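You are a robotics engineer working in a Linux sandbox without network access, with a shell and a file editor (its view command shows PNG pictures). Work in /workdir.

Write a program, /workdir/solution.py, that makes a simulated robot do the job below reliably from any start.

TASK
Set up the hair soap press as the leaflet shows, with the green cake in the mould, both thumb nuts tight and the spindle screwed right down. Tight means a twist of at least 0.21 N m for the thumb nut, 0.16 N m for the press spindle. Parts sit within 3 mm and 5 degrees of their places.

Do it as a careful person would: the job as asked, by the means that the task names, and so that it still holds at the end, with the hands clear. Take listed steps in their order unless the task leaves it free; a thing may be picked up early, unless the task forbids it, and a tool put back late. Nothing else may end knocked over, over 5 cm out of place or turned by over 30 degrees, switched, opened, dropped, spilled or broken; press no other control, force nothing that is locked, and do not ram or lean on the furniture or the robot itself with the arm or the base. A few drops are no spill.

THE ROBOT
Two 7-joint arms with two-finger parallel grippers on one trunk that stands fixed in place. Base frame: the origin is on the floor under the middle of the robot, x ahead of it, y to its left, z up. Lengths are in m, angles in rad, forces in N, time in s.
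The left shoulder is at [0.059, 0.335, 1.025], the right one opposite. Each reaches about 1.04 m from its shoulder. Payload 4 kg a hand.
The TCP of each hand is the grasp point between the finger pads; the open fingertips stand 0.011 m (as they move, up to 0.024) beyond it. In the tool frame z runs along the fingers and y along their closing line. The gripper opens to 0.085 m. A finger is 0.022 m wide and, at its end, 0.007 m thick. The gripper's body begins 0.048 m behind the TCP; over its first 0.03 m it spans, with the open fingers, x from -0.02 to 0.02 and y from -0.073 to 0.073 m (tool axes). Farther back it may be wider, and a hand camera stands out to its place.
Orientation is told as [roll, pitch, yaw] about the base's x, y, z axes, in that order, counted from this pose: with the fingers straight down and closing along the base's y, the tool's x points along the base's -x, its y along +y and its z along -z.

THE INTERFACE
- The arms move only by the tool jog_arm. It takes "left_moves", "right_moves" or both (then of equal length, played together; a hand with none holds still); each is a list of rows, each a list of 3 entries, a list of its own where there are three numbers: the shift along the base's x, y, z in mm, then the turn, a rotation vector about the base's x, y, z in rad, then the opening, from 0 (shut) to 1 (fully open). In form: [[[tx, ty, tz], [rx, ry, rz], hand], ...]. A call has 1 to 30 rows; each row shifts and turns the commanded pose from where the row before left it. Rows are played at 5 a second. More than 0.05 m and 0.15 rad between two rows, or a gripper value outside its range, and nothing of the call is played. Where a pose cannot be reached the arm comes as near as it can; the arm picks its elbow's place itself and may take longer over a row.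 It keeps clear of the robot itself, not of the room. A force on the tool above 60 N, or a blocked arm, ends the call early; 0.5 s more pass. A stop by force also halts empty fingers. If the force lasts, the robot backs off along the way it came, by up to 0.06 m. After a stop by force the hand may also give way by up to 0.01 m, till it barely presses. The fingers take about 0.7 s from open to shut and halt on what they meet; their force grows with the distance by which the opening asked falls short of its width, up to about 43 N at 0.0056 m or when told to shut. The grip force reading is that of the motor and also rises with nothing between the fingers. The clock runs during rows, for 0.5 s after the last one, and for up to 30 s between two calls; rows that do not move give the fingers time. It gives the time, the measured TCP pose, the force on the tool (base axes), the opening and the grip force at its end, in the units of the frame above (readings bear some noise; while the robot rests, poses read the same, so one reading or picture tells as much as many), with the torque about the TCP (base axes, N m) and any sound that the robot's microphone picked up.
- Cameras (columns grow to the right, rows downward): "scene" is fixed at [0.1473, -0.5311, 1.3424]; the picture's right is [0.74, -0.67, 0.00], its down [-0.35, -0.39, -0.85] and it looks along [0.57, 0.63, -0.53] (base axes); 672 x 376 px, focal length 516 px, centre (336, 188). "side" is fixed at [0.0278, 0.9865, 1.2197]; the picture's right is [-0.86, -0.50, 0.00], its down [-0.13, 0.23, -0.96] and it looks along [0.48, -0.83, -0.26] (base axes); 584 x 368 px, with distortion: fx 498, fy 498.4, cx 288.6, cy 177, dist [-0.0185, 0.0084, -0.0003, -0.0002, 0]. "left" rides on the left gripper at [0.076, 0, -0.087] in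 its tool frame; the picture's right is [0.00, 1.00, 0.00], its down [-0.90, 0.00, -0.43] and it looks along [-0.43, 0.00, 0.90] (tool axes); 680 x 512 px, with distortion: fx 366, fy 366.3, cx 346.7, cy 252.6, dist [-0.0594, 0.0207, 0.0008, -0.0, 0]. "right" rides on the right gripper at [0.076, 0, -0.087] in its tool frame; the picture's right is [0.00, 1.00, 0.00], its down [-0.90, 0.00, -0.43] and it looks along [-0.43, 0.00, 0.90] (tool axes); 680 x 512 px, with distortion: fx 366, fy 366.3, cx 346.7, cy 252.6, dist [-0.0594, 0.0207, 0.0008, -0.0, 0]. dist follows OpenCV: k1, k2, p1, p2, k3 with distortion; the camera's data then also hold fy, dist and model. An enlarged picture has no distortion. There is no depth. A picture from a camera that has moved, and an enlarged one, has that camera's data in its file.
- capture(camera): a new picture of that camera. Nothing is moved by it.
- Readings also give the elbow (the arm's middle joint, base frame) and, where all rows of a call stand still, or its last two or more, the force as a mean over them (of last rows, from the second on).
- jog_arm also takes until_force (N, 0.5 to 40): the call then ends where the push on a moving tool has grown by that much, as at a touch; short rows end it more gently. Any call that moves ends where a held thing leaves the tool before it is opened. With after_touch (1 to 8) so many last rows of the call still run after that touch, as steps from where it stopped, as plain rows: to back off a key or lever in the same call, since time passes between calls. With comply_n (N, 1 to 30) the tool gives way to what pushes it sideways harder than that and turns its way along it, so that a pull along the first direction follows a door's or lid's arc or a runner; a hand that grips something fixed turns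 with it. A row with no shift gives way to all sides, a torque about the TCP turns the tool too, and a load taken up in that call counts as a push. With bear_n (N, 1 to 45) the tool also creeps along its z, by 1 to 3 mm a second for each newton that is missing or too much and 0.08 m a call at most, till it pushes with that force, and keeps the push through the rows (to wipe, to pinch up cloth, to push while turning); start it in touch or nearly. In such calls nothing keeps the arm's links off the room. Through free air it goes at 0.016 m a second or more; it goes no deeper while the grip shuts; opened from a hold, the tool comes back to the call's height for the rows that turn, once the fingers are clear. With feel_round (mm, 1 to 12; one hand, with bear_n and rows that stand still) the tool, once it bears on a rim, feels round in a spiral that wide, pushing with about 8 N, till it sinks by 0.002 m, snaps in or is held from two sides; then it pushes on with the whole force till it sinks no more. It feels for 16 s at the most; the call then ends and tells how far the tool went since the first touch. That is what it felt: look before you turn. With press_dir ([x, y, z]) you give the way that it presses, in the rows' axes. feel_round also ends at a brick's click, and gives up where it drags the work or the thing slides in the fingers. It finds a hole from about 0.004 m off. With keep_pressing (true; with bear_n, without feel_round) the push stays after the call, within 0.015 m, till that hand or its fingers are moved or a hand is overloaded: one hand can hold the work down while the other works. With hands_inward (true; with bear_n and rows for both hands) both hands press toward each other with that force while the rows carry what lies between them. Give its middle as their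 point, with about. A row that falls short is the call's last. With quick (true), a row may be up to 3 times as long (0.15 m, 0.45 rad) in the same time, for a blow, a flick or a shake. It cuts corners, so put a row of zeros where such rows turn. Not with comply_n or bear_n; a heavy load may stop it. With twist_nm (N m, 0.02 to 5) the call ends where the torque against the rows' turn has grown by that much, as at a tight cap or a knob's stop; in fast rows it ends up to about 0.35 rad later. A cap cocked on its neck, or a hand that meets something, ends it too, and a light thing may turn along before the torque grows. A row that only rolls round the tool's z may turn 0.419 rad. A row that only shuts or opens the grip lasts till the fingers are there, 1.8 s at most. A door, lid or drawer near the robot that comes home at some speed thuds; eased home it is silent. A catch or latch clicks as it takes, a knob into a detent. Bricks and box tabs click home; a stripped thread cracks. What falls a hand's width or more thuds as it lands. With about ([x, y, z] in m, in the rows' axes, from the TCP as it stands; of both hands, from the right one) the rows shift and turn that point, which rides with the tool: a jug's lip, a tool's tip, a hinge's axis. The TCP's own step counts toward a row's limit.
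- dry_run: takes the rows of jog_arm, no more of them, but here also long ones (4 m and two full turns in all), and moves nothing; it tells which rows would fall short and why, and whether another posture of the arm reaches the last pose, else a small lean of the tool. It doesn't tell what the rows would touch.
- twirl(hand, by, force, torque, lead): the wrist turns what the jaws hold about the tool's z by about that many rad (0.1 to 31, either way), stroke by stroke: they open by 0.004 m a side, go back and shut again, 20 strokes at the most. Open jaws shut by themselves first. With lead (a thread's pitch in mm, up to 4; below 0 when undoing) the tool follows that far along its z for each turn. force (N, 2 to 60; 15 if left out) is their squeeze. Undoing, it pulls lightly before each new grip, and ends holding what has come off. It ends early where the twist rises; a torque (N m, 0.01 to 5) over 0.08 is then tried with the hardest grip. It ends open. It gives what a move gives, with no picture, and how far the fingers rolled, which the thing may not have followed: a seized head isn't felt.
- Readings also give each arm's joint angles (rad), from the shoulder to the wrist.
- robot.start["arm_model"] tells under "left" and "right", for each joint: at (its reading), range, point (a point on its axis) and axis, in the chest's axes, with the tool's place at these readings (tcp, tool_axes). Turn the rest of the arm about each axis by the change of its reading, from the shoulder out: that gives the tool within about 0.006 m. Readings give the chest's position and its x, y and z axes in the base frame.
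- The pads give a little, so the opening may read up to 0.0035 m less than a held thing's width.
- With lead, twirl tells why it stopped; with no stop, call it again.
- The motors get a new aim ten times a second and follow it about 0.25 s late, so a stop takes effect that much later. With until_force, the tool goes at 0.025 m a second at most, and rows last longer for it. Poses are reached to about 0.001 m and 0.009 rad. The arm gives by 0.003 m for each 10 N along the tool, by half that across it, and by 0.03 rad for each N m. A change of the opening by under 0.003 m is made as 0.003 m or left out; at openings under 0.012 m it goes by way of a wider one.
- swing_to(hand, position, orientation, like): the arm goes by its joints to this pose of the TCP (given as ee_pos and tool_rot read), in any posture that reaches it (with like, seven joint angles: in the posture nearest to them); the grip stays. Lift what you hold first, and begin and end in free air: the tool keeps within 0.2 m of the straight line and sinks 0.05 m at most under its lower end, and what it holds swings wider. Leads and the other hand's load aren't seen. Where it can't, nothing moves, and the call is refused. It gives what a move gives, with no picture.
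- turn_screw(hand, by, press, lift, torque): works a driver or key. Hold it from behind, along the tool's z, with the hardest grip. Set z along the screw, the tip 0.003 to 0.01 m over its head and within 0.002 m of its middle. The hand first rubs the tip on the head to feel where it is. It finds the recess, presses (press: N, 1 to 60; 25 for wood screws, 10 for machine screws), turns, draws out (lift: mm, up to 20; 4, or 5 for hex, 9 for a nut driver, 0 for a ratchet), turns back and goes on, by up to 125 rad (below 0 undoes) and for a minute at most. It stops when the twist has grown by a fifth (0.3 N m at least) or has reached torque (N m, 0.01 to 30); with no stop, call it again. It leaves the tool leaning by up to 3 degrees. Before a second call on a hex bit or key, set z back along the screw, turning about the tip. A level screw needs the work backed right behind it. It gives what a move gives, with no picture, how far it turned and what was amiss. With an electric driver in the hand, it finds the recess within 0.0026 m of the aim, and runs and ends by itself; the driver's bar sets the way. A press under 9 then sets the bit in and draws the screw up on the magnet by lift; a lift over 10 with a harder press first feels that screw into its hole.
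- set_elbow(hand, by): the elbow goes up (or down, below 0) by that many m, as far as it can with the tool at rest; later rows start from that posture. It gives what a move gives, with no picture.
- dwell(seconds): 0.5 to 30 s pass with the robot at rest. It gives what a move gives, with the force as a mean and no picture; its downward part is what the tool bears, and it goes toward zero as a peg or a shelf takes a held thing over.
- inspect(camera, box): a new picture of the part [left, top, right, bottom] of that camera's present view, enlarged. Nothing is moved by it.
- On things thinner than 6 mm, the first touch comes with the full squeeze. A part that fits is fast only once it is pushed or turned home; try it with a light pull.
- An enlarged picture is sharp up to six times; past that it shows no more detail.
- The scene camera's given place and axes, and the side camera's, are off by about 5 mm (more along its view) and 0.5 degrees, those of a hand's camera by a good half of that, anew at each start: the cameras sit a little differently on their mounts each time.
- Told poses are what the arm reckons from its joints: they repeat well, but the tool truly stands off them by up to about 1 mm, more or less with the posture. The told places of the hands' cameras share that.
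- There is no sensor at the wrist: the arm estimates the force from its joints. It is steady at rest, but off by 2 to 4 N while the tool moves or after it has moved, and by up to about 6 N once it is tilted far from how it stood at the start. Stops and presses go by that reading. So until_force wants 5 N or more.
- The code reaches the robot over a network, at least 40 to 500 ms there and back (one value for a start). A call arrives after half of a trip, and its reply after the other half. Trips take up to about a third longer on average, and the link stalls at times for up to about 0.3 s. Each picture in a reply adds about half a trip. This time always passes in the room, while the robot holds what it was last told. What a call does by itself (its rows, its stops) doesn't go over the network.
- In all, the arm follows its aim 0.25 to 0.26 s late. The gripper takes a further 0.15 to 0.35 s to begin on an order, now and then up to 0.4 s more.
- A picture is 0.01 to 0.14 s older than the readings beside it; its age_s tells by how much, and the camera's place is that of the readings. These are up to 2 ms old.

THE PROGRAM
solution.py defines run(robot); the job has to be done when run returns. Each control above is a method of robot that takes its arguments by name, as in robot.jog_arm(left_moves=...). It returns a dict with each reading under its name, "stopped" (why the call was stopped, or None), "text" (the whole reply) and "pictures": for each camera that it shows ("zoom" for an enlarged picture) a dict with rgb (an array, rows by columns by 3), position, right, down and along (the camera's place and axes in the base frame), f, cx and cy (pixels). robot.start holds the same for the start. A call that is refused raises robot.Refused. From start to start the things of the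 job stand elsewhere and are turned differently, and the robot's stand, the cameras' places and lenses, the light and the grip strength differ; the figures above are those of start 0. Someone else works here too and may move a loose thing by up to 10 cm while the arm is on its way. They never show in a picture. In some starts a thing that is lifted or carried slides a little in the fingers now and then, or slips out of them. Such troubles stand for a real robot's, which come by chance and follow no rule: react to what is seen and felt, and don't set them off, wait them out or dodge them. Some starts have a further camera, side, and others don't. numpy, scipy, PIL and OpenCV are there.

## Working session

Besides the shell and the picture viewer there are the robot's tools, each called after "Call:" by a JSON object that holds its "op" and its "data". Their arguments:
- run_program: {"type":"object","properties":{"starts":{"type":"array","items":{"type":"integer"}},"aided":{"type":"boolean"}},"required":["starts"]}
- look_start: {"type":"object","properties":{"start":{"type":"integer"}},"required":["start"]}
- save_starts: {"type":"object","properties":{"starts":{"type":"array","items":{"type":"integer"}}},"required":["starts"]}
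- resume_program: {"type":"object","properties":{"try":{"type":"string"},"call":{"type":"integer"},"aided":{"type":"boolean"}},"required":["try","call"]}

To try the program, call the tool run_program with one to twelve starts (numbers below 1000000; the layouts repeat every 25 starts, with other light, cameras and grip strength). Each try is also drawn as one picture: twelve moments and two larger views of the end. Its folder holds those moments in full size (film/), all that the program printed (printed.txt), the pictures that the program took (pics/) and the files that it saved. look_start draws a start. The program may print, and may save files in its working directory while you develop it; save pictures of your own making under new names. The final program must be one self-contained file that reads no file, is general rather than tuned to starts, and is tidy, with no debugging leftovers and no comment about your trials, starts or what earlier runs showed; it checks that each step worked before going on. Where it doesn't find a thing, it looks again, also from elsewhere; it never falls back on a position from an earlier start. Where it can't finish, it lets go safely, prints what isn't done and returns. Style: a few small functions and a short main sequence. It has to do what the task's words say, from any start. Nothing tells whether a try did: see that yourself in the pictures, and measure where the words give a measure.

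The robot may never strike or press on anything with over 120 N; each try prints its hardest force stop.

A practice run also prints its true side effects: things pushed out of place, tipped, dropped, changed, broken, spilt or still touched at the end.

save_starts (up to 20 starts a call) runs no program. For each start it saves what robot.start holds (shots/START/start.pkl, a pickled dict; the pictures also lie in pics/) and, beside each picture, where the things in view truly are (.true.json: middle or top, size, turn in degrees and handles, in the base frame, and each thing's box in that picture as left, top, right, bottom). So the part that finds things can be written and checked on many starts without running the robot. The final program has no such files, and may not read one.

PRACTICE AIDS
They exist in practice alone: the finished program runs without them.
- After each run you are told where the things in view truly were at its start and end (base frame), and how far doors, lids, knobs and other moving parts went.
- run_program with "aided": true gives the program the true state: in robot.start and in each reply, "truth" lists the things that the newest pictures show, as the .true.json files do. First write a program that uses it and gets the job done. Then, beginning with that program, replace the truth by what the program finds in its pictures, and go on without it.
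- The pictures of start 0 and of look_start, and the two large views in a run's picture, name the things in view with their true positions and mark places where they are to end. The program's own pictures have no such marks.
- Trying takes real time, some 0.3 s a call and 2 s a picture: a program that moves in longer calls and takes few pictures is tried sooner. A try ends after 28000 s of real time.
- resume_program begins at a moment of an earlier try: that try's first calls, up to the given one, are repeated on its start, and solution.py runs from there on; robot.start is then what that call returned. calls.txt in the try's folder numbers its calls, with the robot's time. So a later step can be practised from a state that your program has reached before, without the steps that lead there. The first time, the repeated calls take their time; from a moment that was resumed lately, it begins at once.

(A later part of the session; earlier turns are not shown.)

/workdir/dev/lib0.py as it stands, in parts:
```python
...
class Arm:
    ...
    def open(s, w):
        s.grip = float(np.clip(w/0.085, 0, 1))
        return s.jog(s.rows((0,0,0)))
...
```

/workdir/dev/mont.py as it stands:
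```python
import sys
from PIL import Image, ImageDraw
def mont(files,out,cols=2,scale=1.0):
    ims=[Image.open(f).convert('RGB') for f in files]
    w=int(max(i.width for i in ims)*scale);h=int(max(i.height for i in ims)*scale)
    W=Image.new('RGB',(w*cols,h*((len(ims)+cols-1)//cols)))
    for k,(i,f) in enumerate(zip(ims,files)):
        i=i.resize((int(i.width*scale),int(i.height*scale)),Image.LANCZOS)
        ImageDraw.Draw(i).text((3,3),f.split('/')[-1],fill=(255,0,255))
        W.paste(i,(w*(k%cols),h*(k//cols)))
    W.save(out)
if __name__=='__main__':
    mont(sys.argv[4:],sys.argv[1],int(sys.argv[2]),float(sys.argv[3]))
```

```bash
cd /workdir; cat src/g_job.py; cat dev/hooks.py; cat dev/build.sh
```

```text
# ---------------------------------------------------------------- the job

# A part is centred at x (mm) of the one it goes on. Heights of its underside, in mm over the base's: where it first
# enters, where the hand lets go, where it then rests, and where it ends. A thread has a pitch (mm) and a twist (N m).
Step = namedtuple("Step", "shape on x enters let_go rests ends pitch twist", defaults=(0, 0))
STEPS = (Step(DIE, BASE, 0, 14, 9, 9, 9),
         Step(RING, DIE, 0, 27, 17, 17, 17),
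         Step(CAKE, RING, 0, 61, 49.5, 27, 27),
         Step(PISTON, RING, 0, 61, 49, 49, 49),
         Step(BRIDGE, BASE, 0, 108, 85, 85, 85),
         Step(NUT, BASE, POST, 108, 106.5, 106.5, 99, 1.25, 0.21),
         Step(NUT, BASE, -POST, 108, 106.5, 106.5, 99, 1.25, 0.21),
         Step(SPINDLE, BRIDGE, 0, 99, 92, 92, 81.5, 2, 0.16))


def support(bench, step):
    return next(part for part in bench.press if part.shape is step.on)


def seat(bench, step, height):
    """The step's part as it would sit on the press at that height."""
    base = bench.press[0].pose
    x, y, _ = support(bench, step).pose @ (step.x * MM, 0, 0)
    return Thing(step.shape, Pose((x, y, base.p[2] + height * MM), turn(z=base.yaw)))


def pick(bench, part, step):
    """Takes the part up with the arm that does it best."""
    seated, nearer = seat(bench, step, step.let_go), bench.arms[int(part.middle[1] < 0)]
    bench.measure(nearer, part)
    arm, grip, take = plan_carry(bench, bench.arms, part, seated)
    if arm is not nearer:
        bench.measure(arm, part)
        arm, grip, take = plan_carry(bench, [arm], part, seated)
    arm.opening = grip.width + PLAY
    arm.travel(take + -STANDOFF * take.axis, bench.ceiling)
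    view = arm.look(part.middle, part.shape.radius + 0.01)
    score, pose = slide(view, part)
    log("again", Thing(part.shape, pose), score, part)  # dev
    show(view, Thing(part.shape, pose))  # dev
    if score < 0.8 * part.shape.sure:
        raise Trouble(f"the {part.shape.name} has been moved")
    take, part.pose = take + (pose @ part.shape.middle - part.middle), pose
    arm.move(take, step=0.004, until_force=7)
    arm.grip(0)
    note("width", arm.width, "tool error", (arm.tool.p - take.p) / MM, "grip", DEV["last"][arm.side + "_grasp_force"])  # dev
    if abs(arm.width - grip.width) > 0.004:
        raise Trouble(f"the fingers did not close on the {part.shape.name}")
    arm.load, arm.taken_at = Thing(part.shape, take.inv @ part.pose + (arm.tool.inv @ take.p) * (1, 0, 1)), arm.aim
    bench.loose.remove(part)
    arm.move(arm.aim + UP * 0.03, step=0.008)
    return arm, grip


def let_go(arm):
    """Opens the fingers a little, and draws them back."""
    arm.grip(max(arm.opening, arm.width + PLAY))
    arm.load, arm.aim = None, arm.tool
    arm.move(arm.aim + -STANDOFF * arm.aim.axis, step=0.008)


def sight_load(arm):
    """Corrects the pose of the load, which may have slid or swung between the pads."""
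    shape, held = arm.load.shape, arm.tool @ arm.load.pose
    view = arm.look(held @ shape.middle, shape.radius + 0.012, at_load=True)
    keep("load", [view])  # dev
    score, pose = settle([view], shape, held, 2 * MM)
    swings = [turn(*angle * DEG * arm.tool.R[:, 1]) @ held.R for angle in range(-30, 31, 6)]
    score, pose = best([(score + 0.05, pose), locate([view], shape, held @ shape.middle, swings, (0.01,) * 3, 2 * MM)])
    load_log("load", arm, score, Thing(shape, arm.tool.inv @ pose))  # dev
    show(view, Thing(shape, pose))  # dev
    if score < 0.8 * shape.sure:
        raise Trouble(f"the {shape.name} is not well in the hand")
    arm.load.pose = arm.tool.inv @ pose


def sight_seat(bench, arm, step):
    """Corrects the pose of the press by what the camera shows past the load."""
    part = support(bench, step)
    view = arm.look(seat(bench, step, step.enters).pose.p, min(step.shape.radius + 0.008, 2.5 * step.shape.breadth + 0.07 * (step.shape is BRIDGE)))
    view.screens = bench.press[1:]
    score, pose = slide(view, part)
    log("near", Thing(part.shape, pose), score, part)  # dev
    show(view, Thing(part.shape, pose))  # dev
    if score > 0.35:
        bench.move_press(pose @ part.pose.inv @ bench.press[0].pose)
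    elif step.shape is not SPINDLE:
        raise Trouble("the press has been moved")


def line_up(bench, arm, grip, step):
    """Holds the load upright beside its place, looks at both, and gives the tool pose that seats it."""
    def put():
        cost, tool = easiest(bench, arm, seat(bench, step, step.let_go), arm.load.pose.inv, grip.width)
        note("put cost %.2f" % cost, arm.unfold(tool)[3:] / DEG)  # dev
        if cost == np.inf:
            raise Trouble(f"the place of the {step.shape.name} is out of reach")
        return tool

    for _ in range(3):
        tool = put()
        ahead = (tool.R[:, 0] * np.sign(tool.R[2, 0] + 0.02) + tool.axis) * (1, 1, 0)
        beside = tool + -ahead / norm(ahead) * (2 * step.shape.breadth + 0.01)
        arm.travel(arm.raised(beside, bench.ceiling), bench.ceiling)
        sight_load(arm)
        if (arm.tool @ arm.load.pose).tilt < DEG:
            break
    sight_seat(bench, arm, step)
    return put()


def insert(bench, arm, grip, step):
    """Brings the load over its place, lowers it till it sits, and lets go."""
    bench.measure_press(arm)
    for _ in range(3):
        put = line_up(bench, arm, grip, step)
        above = put + UP * (step.enters - step.let_go + 6) * MM
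        arm.travel(above, bench.ceiling)
        for force in (6, 12):
            touched = arm.lower(put.p[2] - force * 0.5 * MM, force)
            note("PUT", force, touched, (arm.tool.p - put.p) / MM, arm.force)  # dev
            if arm.tool.p[2] - put.p[2] < 3 * MM:
                return let_go(arm)
        arm.move(arm.aim + UP * (above.p[2] - arm.aim.p[2]), step=0.004)
    raise Trouble(f"the {step.shape.name} does not go in")


def carry(bench, step):
    parts = [thing for thing in bench.loose if thing.shape is step.shape]
    if not parts:
        raise Trouble(f"the {step.shape.name} was not found")
    place = seat(bench, step, step.rests).middle
    insert(bench, *pick(bench, min(parts, key=lambda part: norm(part.middle - place)), step), step)


def find_on_press(bench, step):
    """The step's part as it lies at its place on the press, well or badly."""
    arm = min(bench.arms, key=lambda arm: norm(arm.tool.p - bench.press[0].middle))
    views, wanted = bench.measure_press(arm), seat(bench, step, step.rests)
    spins = yaws(3, 60 * DEG) if step.shape is SPINDLE else [wanted.pose.R]
    score, pose = locate(views, step.shape, wanted.middle, spins, (0.004, 0.004, 0.008), 2 * MM)
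    if score < 0.55:
        turns = [tilt @ spin for tilt in LEANING for spin in spins]
        score, pose = best([(score, pose), locate(views, step.shape, wanted.middle + UP * 0.012, turns, (0.012, 0.012, 0.024), 4 * MM)])
    log("ON PRESS", Thing(step.shape, pose), score, bench.press[0])  # dev
    show(views[1], Thing(step.shape, pose))  # dev
    if score < step.shape.sure:
        raise Trouble(f"the {step.shape.name} is not on the press")
    return Thing(step.shape, pose)


def free_hands(bench):
    """Sets what a hand still holds back where it was taken, and opens the fingers."""
    for arm in bench.arms:
        if arm.opening < WIDEST:
            arm.grip(arm.opening)
            with suppress(*bench.troubles):
                if arm.load and arm.width > 0.015:
                    with suppress(*bench.troubles):
                        arm.travel(arm.taken_at + UP * 0.015, bench.ceiling)
                    arm.lower(arm.taken_at.p[2] - 2 * MM, 6)
                let_go(arm)


def attempt(bench, action, *arguments):
    """The action's result; after trouble None, with the hands free again."""
    try:
        return action(bench, *arguments)
    except bench.troubles as trouble:
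        print(f"Trouble: {trouble}.")
        free_hands(bench)


def mount(bench, step):
    """Gets the step's part into its place, and counts it to the press."""
    for _ in range(6):
        attempt(bench, carry, step)
        part = attempt(bench, find_on_press, step)
        if not part:
            attempt(bench, Bench.survey)
            continue
        wanted = seat(bench, step, step.rests)
        off = part.middle - wanted.middle
        if norm(off[:2]) < 3.5 * MM and -6 * MM < off[2] < 3 * MM and part.pose.tilt < 5 * DEG:
            return bench.press.append(Thing(step.shape, wanted.pose + off * (1, 1, 0)))
        bench.loose.append(part)
    raise Trouble(f"the {step.shape.name} is not in its place")


def stroke(arm, part, grip, headings, step, home):
    """Turns the part clockwise once over the headings, and tells the twist that it holds at the end."""
    def tool(heading):
        height = max(part.pose.p[2] - (headings[0] - heading) / (2 * np.pi) * step.pitch * MM, home.p[2])
        return Pose((*part.pose.p[:2], height), turn(z=heading)) @ grip.pose

    def twist():
        return (arm.torque + np.cross(arm.tool.p - part.middle, arm.force))[2]

    def arc(start, end, angle):
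        return [tool(heading) for heading in np.linspace(start, end, int(abs(end - start) / angle) + 2)[1:]]

    def heading():
        return headings[0] + wrap((arm.aim @ grip.pose.inv).yaw - headings[0] + 1.5) - 1.5

    if abs(heading() - headings[0]) > 2 * DEG:
        arm.follow(arc(heading(), headings[0], 8 * DEG))
    arm.grip(0)
    if abs(arm.width - grip.width) > 0.004:
        raise Trouble(f"the fingers did not close on the {part.shape.name}")
    t0 = twist()  # dev
    stopped = arm.play(arc(*headings, 6 * DEG), twist_nm=0.45)
    arm.play([arm.aim] * 3)
    held, turned = twist(), headings[0] - heading()
    arm.grip(grip.width + PLAY)
    note("  stroke %.0f stop %d t0 %.2f held %.2f after %.2f => %.2f z %.1f" % (turned / DEG, stopped, t0, held, twist(), held - twist(), (part.pose.p[2] - home.p[2]) / MM), arm.force, true_height(arm, part))  # dev
    part.pose = Pose((*part.pose.p[:2], max(part.pose.p[2] - turned / (2 * np.pi) * step.pitch * MM, home.p[2])), turn(z=-turned) @ part.pose.R)
    return held - twist()


def measure_screw(bench, step, part):
    """Corrects the height of the part on its thread, and gives its pose when it is home."""
    seen, home = find_on_press(bench, step), seat(bench, step, step.ends).pose
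    part.pose = Pose((*home.p[:2], max(home.p[2], (seen.middle - step.shape.middle)[2])))
    return home


def screw_down(bench, step):
    """Turns the last part till it is home and holds the twist."""
    part = bench.press[-1]
    arm, grip, headings = plan_strokes(bench, part, seat(bench, step, step.ends).pose)
    bench.close_views(arm, part.middle, 0.05)
    home, twist = measure_screw(bench, step, part), 0
    for _ in range(5):
        start = Pose(part.pose.p, turn(z=headings[0])) @ grip.pose
        arm.opening = grip.width + PLAY
        arm.travel(start + -STANDOFF * start.axis, bench.ceiling)
        arm.move(start, step=0.004, until_force=7)
        for _ in range(int(5 * np.pi / (headings[0] - headings[1])) + 1):
            twist = stroke(arm, part, grip, headings, step, home)
            if abs(twist) > step.twist + 0.08:
                break
        let_go(arm)
        home = measure_screw(bench, step, part)
        if abs(twist) > step.twist + 0.08 and part.pose.p[2] - home.p[2] < 2 * MM:
            return True
    raise Trouble(f"the {step.shape.name} does not get tight")


def tighten(bench, step):
    for _ in range(3):
        if attempt(bench, screw_down, step):
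            return
        attempt(bench, Bench.survey)
    raise Trouble(f"the {step.shape.name} is not tight")


def prepare(bench):
    for arm in bench.arms:
        arm.swing(bench.lookout(arm, *LOOKOUTS[0][0]), bench.ceiling)
        arm.calibrate()
    bench.survey()


def run(robot):
    robot = Spy(robot)  # dev
    bench, to_do = Bench(robot), list(STEPS)
    DEV["bench"] = bench  # dev
    try:
        prepare(bench)
        for step in STEPS:
            checkpoint(bench, robot)  # dev
            mount(bench, step)
            if step.pitch:
                checkpoint(bench, robot, "t")  # dev
                tighten(bench, step)
            to_do.remove(step)
    except bench.troubles as trouble:
        print(f"Stopped: {trouble}. Not done: {', '.join(step.shape.name for step in to_do)}.")
    for arm in bench.arms:
        attempt(bench, Bench.park, arm)
    checkpoint(bench, robot)  # dev


# ---------------------------------------------------------------- dev hooks
import pickle, time
np.set_printoptions(precision=2, suppress=True, linewidth=200)
DEV = dict(truth={}, n=0, last=None, leaf=1.0)
def note(*a):
    print(*a)
def truth_near(shape, c):
    T = DEV["truth"].get(shape.name, [])
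    return min(T, key=lambda t: norm(c - t["centre"])) if T else None
def log(tag, thing, score=0, rel=None):
    s = ""
    c = thing.pose @ (UP * thing.shape.height / 2)
    t = truth_near(thing.shape, c)
    if t:
        s = " err %s tilt %d" % (np.round((c - t["centre"]) / MM, 1), t["tilt"])
    if rel is not None:
        s += " rel %s yaw %.2f" % (np.round((rel.pose.inv @ thing.pose.p) / MM, 1), (rel.pose.inv @ thing.pose).yaw / DEG)
    print(tag, thing.shape.name, "%.2f" % score, np.round(c / MM).astype(int), "tilt %.1f" % (thing.pose.tilt / DEG) + s)
def load_log(tag, arm, score, seen):
    held = arm.load
    c = arm.tool @ held.pose @ (UP * held.shape.height / 2)
    t = truth_near(held.shape, c)
    s = " TRUE %s tilt %d vs %.1f" % (arm.tool.R.T @ (t["centre"] - c) / MM, t["tilt"], (arm.tool @ held.pose).tilt / DEG) if t else ""
    print("load", tag, "%.2f" % score, "shift", (seen.middle - held.middle) / MM, "tilt", np.cross(held.pose.axis, seen.pose.axis) / DEG, "width", arm.width, s)
def true_height(arm, part):
    return ""
def work(bench, robot, first, mounted=False):
    for step in STEPS[first:]:
        if not mounted:
            checkpoint(bench, robot); mount(bench, step)
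        mounted = False
        if step.pitch:
            checkpoint(bench, robot, "t"); tighten(bench, step)
    for arm in bench.arms: bench.park(arm)
    checkpoint(bench, robot)
def watch(arm, poses):
    b = DEV.get("bench")
    if b and b.furniture:
        pts = np.vstack([hand_points(0.04), arm.load.points]) if arm.load else hand_points(0.04)
        g = min(b.furniture[2].gaps(p @ pts).min() for p in poses[::2])
        if g < 0.015: print("   !! leaflet gap %.0f" % (g / MM))
def show(view, *things):
    im = np.clip(view.rgb * (0.6 + 0.4 * view.free[..., None]), 0, 255).astype(np.uint8)
    for t in things:
        for a in view.outline(t.shape, t.pose)[1]:
            cv2.circle(im, tuple(int(k) for k in np.clip(np.round(a * 16), -1e6, 1e6)), 18, (255, 0, 255), -1, cv2.LINE_AA, 4)
    cv2.imwrite("v%03d_%s.jpg" % (DEV["n"], things[0].shape.name.split()[-1]), im[..., ::-1]); DEV["n"] += 1
class Spy:
    def __init__(self, robot):
        self._r = robot; self.start = robot.start; self.Refused = robot.Refused; self.calls = 0; self._note(robot.start); self.t0 = time.time()
    def _note(self, r):
        if "left_force" in r: DEV["last"] = r
        new = {}
        for t in r.get("truth", []):
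            if "centre" in t: new.setdefault(t["name"], []).append(t)
        DEV["truth"].update(new)
    def __getattr__(self, name):
        f = getattr(self._r, name)
        def call(**k):
            try:
                r = f(**k)
            except self.Refused as e:
                print("   [REFUSED %s]" % name, str(e)[:300]); raise
            self.calls += 1; self._note(r)
            if r.get("stopped") and "as much as was asked" not in str(r["stopped"]): print("   [stop %d]" % self.calls, str(r["stopped"])[:250])
            for line in r["text"].split("\n"):
                if any(w in line.lower() for w in ("sound", "heard", "short", "click", "thud", "crack")) and name != "dry_run": print("   [%d %s]" % (self.calls, name), line[:250])
            for s in ("left", "right"):
                if name in ("jog_arm", "swing_to") and (s + "_moves" in k or k.get("hand") == s):
                    j = np.array(r[s + "_joint angles"]); lim = np.array([3.054, 2.199, 3.054, 2.53, 3.054, 2.042, 3.054])
                    if (abs(j) > lim - 0.15).any() or abs(r[s + "_elbow"][1]) < 0.05 or r[s + "_elbow"][2] < 1.0 or (name == "swing_to" and DEV.get("joints")):
                        print("   [%d joints %s]" % (self.calls, s), j, "elbow", r[s + "_elbow"])
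            return r
        return call
def checkpoint(bench, robot, tag=''):
    print("=== checkpoint", str(len(bench.press)) + tag, "calls", robot.calls, "time", DEV["last"]["time"], "real %.0f cpu %.0f" % (time.time() - robot.t0, time.process_time()))
    enc = lambda ts: [(t.shape.name, t.pose.p, t.pose.R) for t in ts]
    pickle.dump(dict(f=enc(bench.furniture), l=enc(bench.loose), p=enc(bench.press), arms=[(a.shoulder, a.camera.p, a.camera.R, a.opening) for a in bench.arms]), open("state%d%s.pkl" % (len(bench.press), tag), "wb"))
def resumed(robot, path):
    st = pickle.load(open(path, "rb"))
    if "arm_model" not in robot.start:
        robot.start["arm_model"] = {s: {"point": [0, a[0] - robot.start["chest position"]]} for s, a in zip(("left", "right"), st["arms"])}
    robot = Spy(robot)
    bench = Bench(robot); DEV["bench"] = bench
    S = {s.name: s for s in globals().values() if isinstance(s, Shape)}
    dec = lambda ts: [Thing(S[n], Pose(p, R)) for n, p, R in ts]
    bench.furniture, bench.loose, bench.press = dec(st["f"]), dec(st["l"]), dec(st["p"])
    bench.surveys = 1
    for a, s in zip(bench.arms, st["arms"]): a.camera = Pose(s[1], s[2]); a.opening = s[3]
    return bench, robot
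def keep(tag, views):
    pickle.dump([dict(rgb=cv2.imencode(".png", np.clip(v.rgb, 0, 255).round().astype(np.uint8))[1], free=cv2.imencode(".png", v.free)[1], p=v.camera.p, R=v.camera.R, f=v.f, centre=v.centre) for v in views] + [dict(DEV["truth"])], open("k%03d_%s.pkl" % (DEV["n"], tag), "wb")); DEV["n"] += 1
#!/bin/bash
cd /workdir; cat src/[a-z]_*.py "$@" > solution.py; python3 -c "import ast;ast.parse(open('solution.py').read())" && wc -l solution.py
```

```bash
cd /workdir; cat dev/off.py; ls dev; ls runs | tail -30; ls runs/026_start3 | head -80; cat runs/026_start3/printed.txt
```

```text
import pickle,time,glob,sys
exec(''.join(l for f in sorted(glob.glob('/workdir/src/[a-g]_*.py')) for l in open(f) if not l.rstrip().endswith('# dev')))
np.set_printoptions(precision=2, suppress=True, linewidth=170)
def kept(path):
    *vs,truth=pickle.load(open(path,'rb')); out=[]
    for d in vs:
        v=View.__new__(View); v.camera=Pose(d['p'],d['R']); v.f,v.centre=d['f'],d['centre']
        v.rgb=cv2.imdecode(d['rgb'],1).astype(np.float32); v.free=cv2.imdecode(d['free'],0); v.usual=np.median(v.rgb[...,1]); v.fields={}; v.screens=[]
        out.append(v)
    return out,truth
def draw(v,shape,pose,im=None):
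    if im is None: im=np.clip(v.rgb*(0.6+0.4*v.free[...,None]),0,255).astype(np.uint8)
    for a in v.outline(shape,pose)[1]: cv2.circle(im,tuple(int(k) for k in np.clip(np.round(a*16),-1e6,1e6)),18,(255,0,255),-1,cv2.LINE_AA,4)
    return im
def save(im,path): cv2.imwrite(path,im[...,::-1])
def load(run):
    d=pickle.load(open(f'/workdir/runs/{run}/data.pkl','rb'))
    for e in d['data']:
        p=e['pic']; p['rgb']=cv2.imdecode(p['rgb'],1)
        if 'dist' in p:
            K=np.array([[p['f'],0,p['cx']-.5],[0,p['fy'],p['cy']-.5],[0,0,1]]); K2=K.copy(); K2[1,1]=p['f']
            p['rgb']=cv2.undistort(p['rgb'],K,np.array(p['dist']),None,K2)
    d['mount']={}; d['cal']={}
    for side in ('left','right'):
        E=[e for e in d['data'] if e['tag']=='finger' and e['side']==side]
        d['mount'][side]=finger_mount(E) if E else Pose()
    return d
def finger_mount(E):
    V=[View(e['pic'],Pose()) for e in E]; tool=Pose(E[0]['p'],E[0]['R']); cam=V[0].camera
    sc,seen=best(locate(V,PADS,tool@PADS.middle+cam.axis*dz,[tool.R],(6*MM,)*3,1.5*MM) for dz in (-.007,0,.007))
    return cam.inv@tool@seen.inv@cam
def view(d,e):
    v=View(e['pic'],d['mount'][e['side']]); v.block_out_hand(Pose(e['p'],e['R']),e['w']); return v
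build.sh
dims.py
dims2.py
e1.py
e2.py
e3.py
e3b.py
fing.py
fing2.py
fitdims.py
hooks.py
lib0.py
m.npy
mont.py
off.py
spindle_poses.pkl
t1.py
t10.py
t11.py
t12.py
t13.py
t2.py
t3.py
t4.py
t5.py
t6.py
t7.py
t8.py
t9.py
vis0.py
x1.py
x2.py
x3.py
x4.py
x5.py
x6.py
x7.py
x8.py
013_start8
014_start8
015_start8
016_start8
017_start8
018_start8
019_start8
020_start1
020_start4
020_start7
020_start8
021_start8
022_start8
023_start8
024_start8
025_start25
025_start26
025_start27
025_start28
025_start29
025_start30
025_start31
025_start32
025_start34
025_start35
025_start36
025_start37
026_start0
026_start3
026_start8
calls.txt
film
film.png
k000_survey.pkl
k001_measure.pkl
k003_press.pkl
k004_load.pkl
k007_press.pkl
k009_measure.pkl
k011_press.pkl
k012_load.pkl
k015_press.pkl
k017_measure.pkl
k019_press.pkl
k020_load.pkl
k023_press.pkl
k025_measure.pkl
k027_press.pkl
k028_load.pkl
k031_press.pkl
k033_measure.pkl
k035_press.pkl
k036_load.pkl
k039_press.pkl
k041_survey.pkl
k042_press.pkl
k044_survey.pkl
k045_press.pkl
k047_survey.pkl
k048_press.pkl
k050_survey.pkl
k051_press.pkl
k053_survey.pkl
k054_press.pkl
k056_survey.pkl
pics
printed.txt
solution.py
state1.pkl
state2.pkl
state3.pkl
state4.pkl
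state5.pkl
v002_die.jpg
v005_die.jpg
v006_base.jpg
v008_die.jpg
v010_ring.jpg
v013_ring.jpg
v014_die.jpg
v016_ring.jpg
v018_cake.jpg
v021_cake.jpg
v022_ring.jpg
v024_cake.jpg
v026_piston.jpg
v029_piston.jpg
v030_ring.jpg
v032_piston.jpg
v034_bridge.jpg
v037_bridge.jpg
v038_base.jpg
v040_base.jpg
v043_base.jpg
v046_base.jpg
v049_base.jpg
v052_base.jpg
v055_base.jpg
calibrated left 0.6982327270507813
calibrated right 0.700757064819336
survey press base 0.62 [707  20 808] tilt 0.0 err [ 1.4 -0.5  0.1] tilt 0
survey press bridge 0.86 [549  16 761] tilt 0.0 err [ 0.7  0.1 -0.5] tilt 0
survey flower die 0.73 [565 211 762] tilt 0.0 err [ 0.1  0.1 -1. ] tilt 0
survey press piston 0.63 [751 276 767] tilt 21.8 err [ 0.4 -0.3 -2. ] tilt 23
survey soap cake 0.79 [649 217 760] tilt 7.2 err [ 1.6  0.6 -5.3] tilt 0
survey mould ring 0.69 [714 174 775] tilt 0.0 err [ 0.7 -0.5 -1.1] tilt 0
survey thumb nut 0.77 [ 657 -188  762] tilt 0.0 err [ 0.4 -0.7  0.9] tilt 0
survey thumb nut 0.75 [ 539 -137  761] tilt 11.0 err [ 0.3  0.5 -0. ] tilt 0
survey parts stand 0.83 [ 725 -161  764] tilt 0.0 err [ 1.1 -0.6 -1.7] tilt 0
survey press spindle 0.44 [ 746 -259  761] tilt 65.1 err [-0.6 -0.6  2.1] tilt 66
survey shampoo bar 0.77 [ 639 -290  754] tilt 0.0 err [ 1.1 -0.1 -0.7] tilt 0
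survey hair oil carton 0.71 [ 758 -291  757] tilt 0.0 err [ 0.1 -0.4  0.8] tilt 0
=== checkpoint 1 calls 20 time 38.7 real 85 cpu 34
measure flower die 0.71 [565 211 762] tilt 0.0 err [-0.  -0.4 -0.6] tilt 0
plan flower die cost 0.25 left grip 1 lean 12 [ -2.89 -11.65  -0.23]
again flower die 0.67 [565 211 762] tilt 0.0 err [-0.1 -0.5 -0.6] tilt 0 rel [ 0.  -0.1  0. ] yaw 0.23
width 0.0485 tool error [ 0.18  0.23 -0.25] grip 25.4
base press base 0.57 [707  19 808] tilt 0.0 err [ 0.9 -0.6  0.2] tilt 0 rel [-0.1  0.5  0. ] yaw -0.15
put cost 0.01 [ -7.9   -9.04 -15.3 ]
load load 0.56 shift [ 0.26  0.02 -0.2 ] tilt [0.11 0.2  0.02] width 0.0485  TRUE [-0.32 -0.47 -0.7 ] tilt 0 vs 0.2
near press base 0.86 [706  20 808] tilt 0.0 err [-0.1 -0.4  0.2] tilt 0 rel [0.1 1.  0. ] yaw 0.49
put cost 0.02 [ -7.89  -8.77 -15.57]
PUT 6 False [ 0.87 -0.4  -0.33] [-1.5  0.6  3.2]
base press base 0.45 [707  20 808] tilt 0.0 err [ 0.8 -0.2  0.3] tilt 0 rel [ 0.2 -0.9  0.1] yaw -0.29
ON PRESS flower die 0.73 [707  20 772] tilt 0.0 err [-0.1 -0.5  0.1] tilt 0 rel [-0.3 -0.1  8.8] yaw 0.32
=== checkpoint 2 calls 48 time 126.4 real 121 cpu 37
measure mould ring 0.71 [714 175 775] tilt 0.0 err [ 0.6  0.4 -0.7] tilt 0
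plan mould ring cost 0.25 left grip 1 lean 12 [ -2.26 -11.79   2.78]
again mould ring 0.64 [714 174 775] tilt 0.0 err [ 0.6 -0.5 -0.7] tilt 0 rel [-0.  -0.9  0. ] yaw -0.07
width 0.058 tool error [0.32 0.46 0.33] grip 25.4
base press base 0.43 [707  20 808] tilt 0.0 err [ 0.8 -0.4  0.4] tilt 0 rel [-0.2 -0.1  0.1] yaw -0.09
put cost 0.01 [ -7.83  -9.09 -14.88]
load load 0.81 shift [-0.16  0.03 -0.32] tilt [0.   0.03 0.  ] width 0.058  TRUE [ 0.17  0.22 -0.87] tilt 0 vs 0.0
near flower die 0.74 [707  20 772] tilt 0.0 err [-0.5 -0.3  0.5] tilt 0 rel [ 0.4  0.5 -0. ] yaw -0.00
put cost 0.01 [ -7.88  -9.01 -15.33]
PUT 6 False [ 0.75 -0.07 -0.91] [ 1.3 -0.1  0.5]
base press base 0.38 [706  20 808] tilt 0.0 err [ 0.3 -0.1 -0. ] tilt 0 rel [-0.1  0.1 -0.4] yaw 0.13
ON PRESS mould ring 0.88 [707  20 792] tilt 0.0 err [ 0.3  0.2 -0.6] tilt 0 rel [ 0.3 -1.  16.3] yaw 0.31
=== checkpoint 3 calls 74 time 179.9 real 151 cpu 40
measure soap cake 0.75 [647 215 764] tilt 0.0 err [ 0.2 -0.6 -0.6] tilt 0
plan soap cake cost 0.24 left grip 1 lean 12 [ -2.09 -11.82   1.41]
again soap cake 0.66 [648 216 764] tilt 0.0 err [ 0.6 -0.4 -0.6] tilt 0 rel [ 0.5  0.2 -0. ] yaw -0.24
width 0.0428 tool error [ 0.12  0.59 -0.31] grip 25.5
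base press base 0.28 [706  20 808] tilt 0.0 err [ 0.5 -0.3  0.3] tilt 0 rel [-0.2 -0.2  0.3] yaw -0.07
put cost 0.00 [ -6.09 -10.34  -4.7 ]
load load 0.75 shift [-0.53  0.03  0.53] tilt [-0.   0.2 -0. ] width 0.0428  TRUE [-0.75 -0.61 -0.07] tilt 0 vs 0.2
near mould ring 0.88 [707  20 793] tilt 0.0 err [ 0.2 -0.5  0.4] tilt 0 rel [-0.4  0.3 -0. ] yaw 0.00
put cost 0.00 [ -5.93 -10.21  -4.3 ]
PUT 6 False [ 0.   -0.66 -1.42] [-0.5  0.6  1.5]
base press base 0.40 [706  19 808] tilt 0.0 err [ 0.3 -0.6  0. ] tilt 0 rel [ 0.1 -0.1 -0.2] yaw -0.04
ON PRESS soap cake 0.74 [707  18 789] tilt 4.3 err [ 0.6 -0.8 -3.1] tilt 0 rel [-2.  -0.4 24.5] yaw 0.22
=== checkpoint 4 calls 100 time 233.5 real 182 cpu 44
measure press piston 0.67 [751 276 769] tilt 22.2 err [-0.2 -0.5 -0.4] tilt 23
plan press piston cost 0.24 left grip 1 lean 12 [-23.03 -11.87   1.  ]
again press piston 0.70 [751 276 769] tilt 22.2 err [ 0.2 -0.5 -0.4] tilt 23 rel [-0.3 -0.6  0. ] yaw 3.47
width 0.0217 tool error [ 0.19  0.33 -0.43] grip 25.9
base press base 0.29 [706  20 808] tilt 0.0 err [ 0.5 -0.4 -0.2] tilt 0 rel [ 0.2 -0.1 -0.2] yaw 0.03
put cost 0.07 [-4.48 -9.59  1.61]
load load 0.46 shift [0.14 0.01 0.34] tilt [-0.04  0.22 -0.01] width 0.0217  TRUE [ 0.12 -0.09  0.06] tilt 1 vs 0.2
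near mould ring 0.92 [707  20 793] tilt 0.0 err [ 0.3 -0.2 -0. ] tilt 0 rel [-0.   0.1  0. ] yaw -0.00
put cost 0.10 [-4.34 -9.42  1.7 ]
PUT 6 False [-0.09 -0.13  0.12] [-0.9  0.5  4.1]
base press base 0.38 [707  20 809] tilt 0.0 err [ 0.6 -0.3  0.5] tilt 0 rel [ 0.2 -0.3  0.7] yaw 0.11
ON PRESS press piston 0.81 [708  20 819] tilt 0.0 err [ 0.8 -0.4 -0.5] tilt 0 rel [-0.1 -1.2 48.4] yaw 0.87
=== checkpoint 5 calls 126 time 287.9 real 212 cpu 47
measure press bridge 0.92 [548  16 760] tilt 0.0 err [ 0.4 -0.5 -1. ] tilt 0
plan press bridge cost 0.95 left grip 2 lean 24 [-23.92  -1.93 -52.75]
again press bridge 0.90 [548  15 760] tilt 0.0 err [ 0.3 -0.6 -1. ] tilt 0 rel [-0.1  0.1  0. ] yaw 0.06
width 0.0319 tool error [-0.53  0.12  0.55] grip 26.1
base press base 0.27 [706  19 808] tilt 0.0 err [ 0.5 -0.5 -0.1] tilt 0 rel [-0.2  0.2 -0.6] yaw -0.12
put cost 0.29 [-24.     0.34 -65.28]
load load 0.83 shift [ 0.07  0.06 -0.28] tilt [-0.19 -0.18 -0.09] width 0.0319  TRUE [-0.22  0.22 -1.51] tilt 0 vs 0.3
near press base 0.68 [707  20 808] tilt 0.0 err [ 0.6 -0.3 -0.1] tilt 0 rel [ 0.3 -0.1  0. ] yaw -0.40
put cost 0.29 [-24.18   0.32 -65.76]
PUT 6 False [ 0.24 -0.01 -0.51] [-1.5  2.2  3. ]
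base press base 0.17 [706  20 808] tilt 0.0 err [0.1 0.  0.5] tilt 0 rel [0.3 0.5 0.6] yaw 0.49
Trouble: the press is not where it was.
base press base 0.21 [708  20 808] tilt 0.0 err [ 1.8 -0.2  0.1] tilt 0 rel [ 0.1 -1.2  0.2] yaw 0.65
survey press bridge 0.26 [669  12 761] tilt 0.0 err [-37.8  -7.9 -85.4] tilt 0
survey thumb nut 0.80 [ 540 -137  760] tilt 0.0 err [ 1.3  0.3 -0.7] tilt 0
survey thumb nut 0.76 [ 659 -188  761] tilt 12.5 err [ 2. -1.  0.] tilt 0
survey parts stand 0.84 [ 726 -160  766] tilt 0.0 err [ 1.8 -0.2 -0.5] tilt 0
survey press spindle 0.50 [ 749 -259  759] tilt 65.7 err [ 1.7 -0.7 -0.3] tilt 66
survey shampoo bar 0.79 [ 640 -290  753] tilt 0.0 err [ 1.7 -0.2 -1.9] tilt 0
survey hair oil carton 0.75 [ 760 -292  755] tilt 0.0 err [ 2.2 -0.7 -1.3] tilt 0
Trouble: the press bridge was not found.
base press base 0.16 [707  20 808] tilt 0.0 err [ 0.9 -0.5 -0. ] tilt 0 rel [-0.3  0.9 -0.1] yaw -0.32
Trouble: the press is not where it was.
base press base 0.27 [707  20 807] tilt 0.0 err [ 1.4  0.1 -1.4] tilt 0 rel [ 0.2  0.4 -1.6] yaw -0.22
survey press bridge 0.23 [736  72 775] tilt 7.2 err [ 29.2  52.  -70.6] tilt 0
survey thumb nut 0.77 [ 659 -188  757] tilt 8.7 err [ 2.2 -1.1 -4.4] tilt 0
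survey thumb nut 0.75 [ 540 -137  760] tilt 0.0 err [ 1.1  0.4 -1.1] tilt 0
survey parts stand 0.81 [ 725 -160  765] tilt 0.0 err [ 1.2 -0.3 -1.1] tilt 0
survey press spindle 0.45 [ 748 -259  759] tilt 65.7 err [ 0.8 -0.7 -0.1] tilt 66
survey shampoo bar 0.79 [ 639 -290  752] tilt 0.0 err [ 1.3 -0.4 -2.5] tilt 0
survey hair oil carton 0.72 [ 759 -292  754] tilt 0.0 err [ 1.3 -0.9 -1.7] tilt 0
Trouble: the press bridge was not found.
base press base 0.18 [707  19 808] tilt 0.1 err [ 0.9 -0.6 -0.1] tilt 0 rel [-0.7  0.5  1.3] yaw -0.05
Trouble: the press is not where it was.
base press base 0.25 [708  20 807] tilt 0.1 err [ 1.8 -0.3 -1.1] tilt 0 rel [-0.4 -0.4  0.3] yaw 0.09
survey press bridge 0.26 [666  11 765] tilt 0.0 err [-40.5  -8.7 -81.4] tilt 0
survey thumb nut 0.80 [ 540 -137  760] tilt 0.0 err [ 1.2  0.3 -0.8] tilt 0
survey thumb nut 0.77 [ 658 -188  760] tilt 8.2 err [ 1.5 -0.9 -0.5] tilt 0
survey parts stand 0.85 [ 726 -160  765] tilt 0.0 err [ 1.6 -0.3 -0.8] tilt 0
survey press spindle 0.49 [ 749 -259  758] tilt 65.9 err [ 1.6 -0.9 -0.5] tilt 66
survey shampoo bar 0.78 [ 639 -290  753] tilt 0.0 err [ 1.4 -0.1 -1.8] tilt 0
survey hair oil carton 0.73 [ 760 -292  755] tilt 0.0 err [ 1.9 -0.8 -1.4] tilt 0
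Trouble: the press bridge was not found.
base press base 0.18 [707  19 808] tilt 0.1 err [ 1.1 -0.7 -0. ] tilt 0 rel [-0.4  0.7  1.1] yaw -0.24
Trouble: the press is not where it was.
base press base 0.23 [708  19 808] tilt 0.1 err [ 2.  -0.6 -0.2] tilt 0 rel [-0.2 -0.2  0.9] yaw -0.24
survey press bridge 0.26 [668  15 763] tilt 0.0 err [-38.8  -4.7 -82.9] tilt 0
survey thumb nut 0.76 [ 658 -188  761] tilt 0.0 err [ 1.3 -1.5  0.4] tilt 0
survey thumb nut 0.75 [ 539 -136  760] tilt 11.3 err [ 0.5  0.5 -0.6] tilt 0
survey parts stand 0.79 [ 726 -161  764] tilt 0.0 err [ 1.5 -1.1 -1.7] tilt 0
survey press spindle 0.45 [ 747 -258  762] tilt 65.9 err [-0.4 -0.4  2.9] tilt 66
survey shampoo bar 0.75 [ 639 -290  755] tilt 0.0 err [1.2 0.1 0.3] tilt 0
survey hair oil carton 0.67 [ 758 -292  758] tilt 0.0 err [ 0.2 -0.5  1.6] tilt 0
Trouble: the press bridge was not found.
base press base 0.17 [707  20 809] tilt 0.2 err [ 0.6 -0.5  0.8] tilt 0 rel [0.1 1.4 1. ] yaw 0.34
Trouble: the press is not where it was.
base press base 0.23 [707  20 808] tilt 0.2 err [ 1.3 -0.1  0.5] tilt 0 rel [0.5 0.7 0.7] yaw 0.14
survey press bridge 0.24 [703 -12 770] tilt 0.0 err [ -4.3 -32.1 -76.4] tilt 0
survey thumb nut 0.80 [ 540 -137  761] tilt 0.0 err [ 0.9  0.2 -0.1] tilt 0
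survey thumb nut 0.75 [ 657 -187  760] tilt 0.0 err [ 0.5 -0.3 -0.7] tilt 0
survey parts stand 0.85 [ 725 -160  766] tilt 0.0 err [ 0.9 -0.3 -0.2] tilt 0
survey press spindle 0.49 [ 748 -259  758] tilt 65.7 err [ 1.3 -0.7 -0.5] tilt 66
survey shampoo bar 0.79 [ 639 -290  753] tilt 0.0 err [ 1.2 -0.  -2. ] tilt 0
survey hair oil carton 0.75 [ 759 -292  755] tilt 0.0 err [ 1.4 -0.6 -1.4] tilt 0
Trouble: the press bridge was not found.
base press base 0.17 [707  19 808] tilt 0.3 err [ 1.2 -0.7 -0.2] tilt 0 rel [-0.7  0.1 -0.7] yaw -0.08
Trouble: the press is not where it was.
base press base 0.24 [707  20 809] tilt 0.3 err [ 0.7 -0.1  0.5] tilt 0 rel [-0.1  0.6  0. ] yaw -0.16
survey press bridge 0.22 [ 661 -186  752] tilt 0.0 err [ -45.7 -206.2  -93.8] tilt 0
survey thumb nut 0.76 [ 659 -188  758] tilt 0.0 err [ 1.8 -0.7 -2.8] tilt 0
survey thumb nut 0.76 [ 540 -136  761] tilt 0.0 err [ 0.6  0.5 -0.2] tilt 0
survey parts stand 0.80 [ 726 -160  765] tilt 0.0 err [ 1.6 -0.3 -0.7] tilt 0
survey press spindle 0.48 [ 750 -259  757] tilt 65.0 err [ 2.6 -1.3 -2.4] tilt 66
survey shampoo bar 0.79 [ 640 -291  752] tilt 0.0 err [ 2.1 -0.6 -3.4] tilt 0
survey hair oil carton 0.71 [ 761 -292  754] tilt 0.0 err [ 2.6 -1.4 -2.4] tilt 0
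Stopped: the press bridge is not in its place. Not done: press bridge, thumb nut, thumb nut, press spindle.
=== checkpoint 5 calls 261 time 668.7 real 482 cpu 159
```

```bash
cd /workdir; python3 dev/mont.py /tmp/m.png 3 0.5 runs/026_start3/v0{32,34,37,38,40,43}*.jpg; python3 -c "
from PIL import Image; print(Image.open('/tmp/m.png').size, Image.open('/workdir/runs/026_start3/v040_base.jpg').size)"
```

```text
(1020, 512) (680, 513)
```

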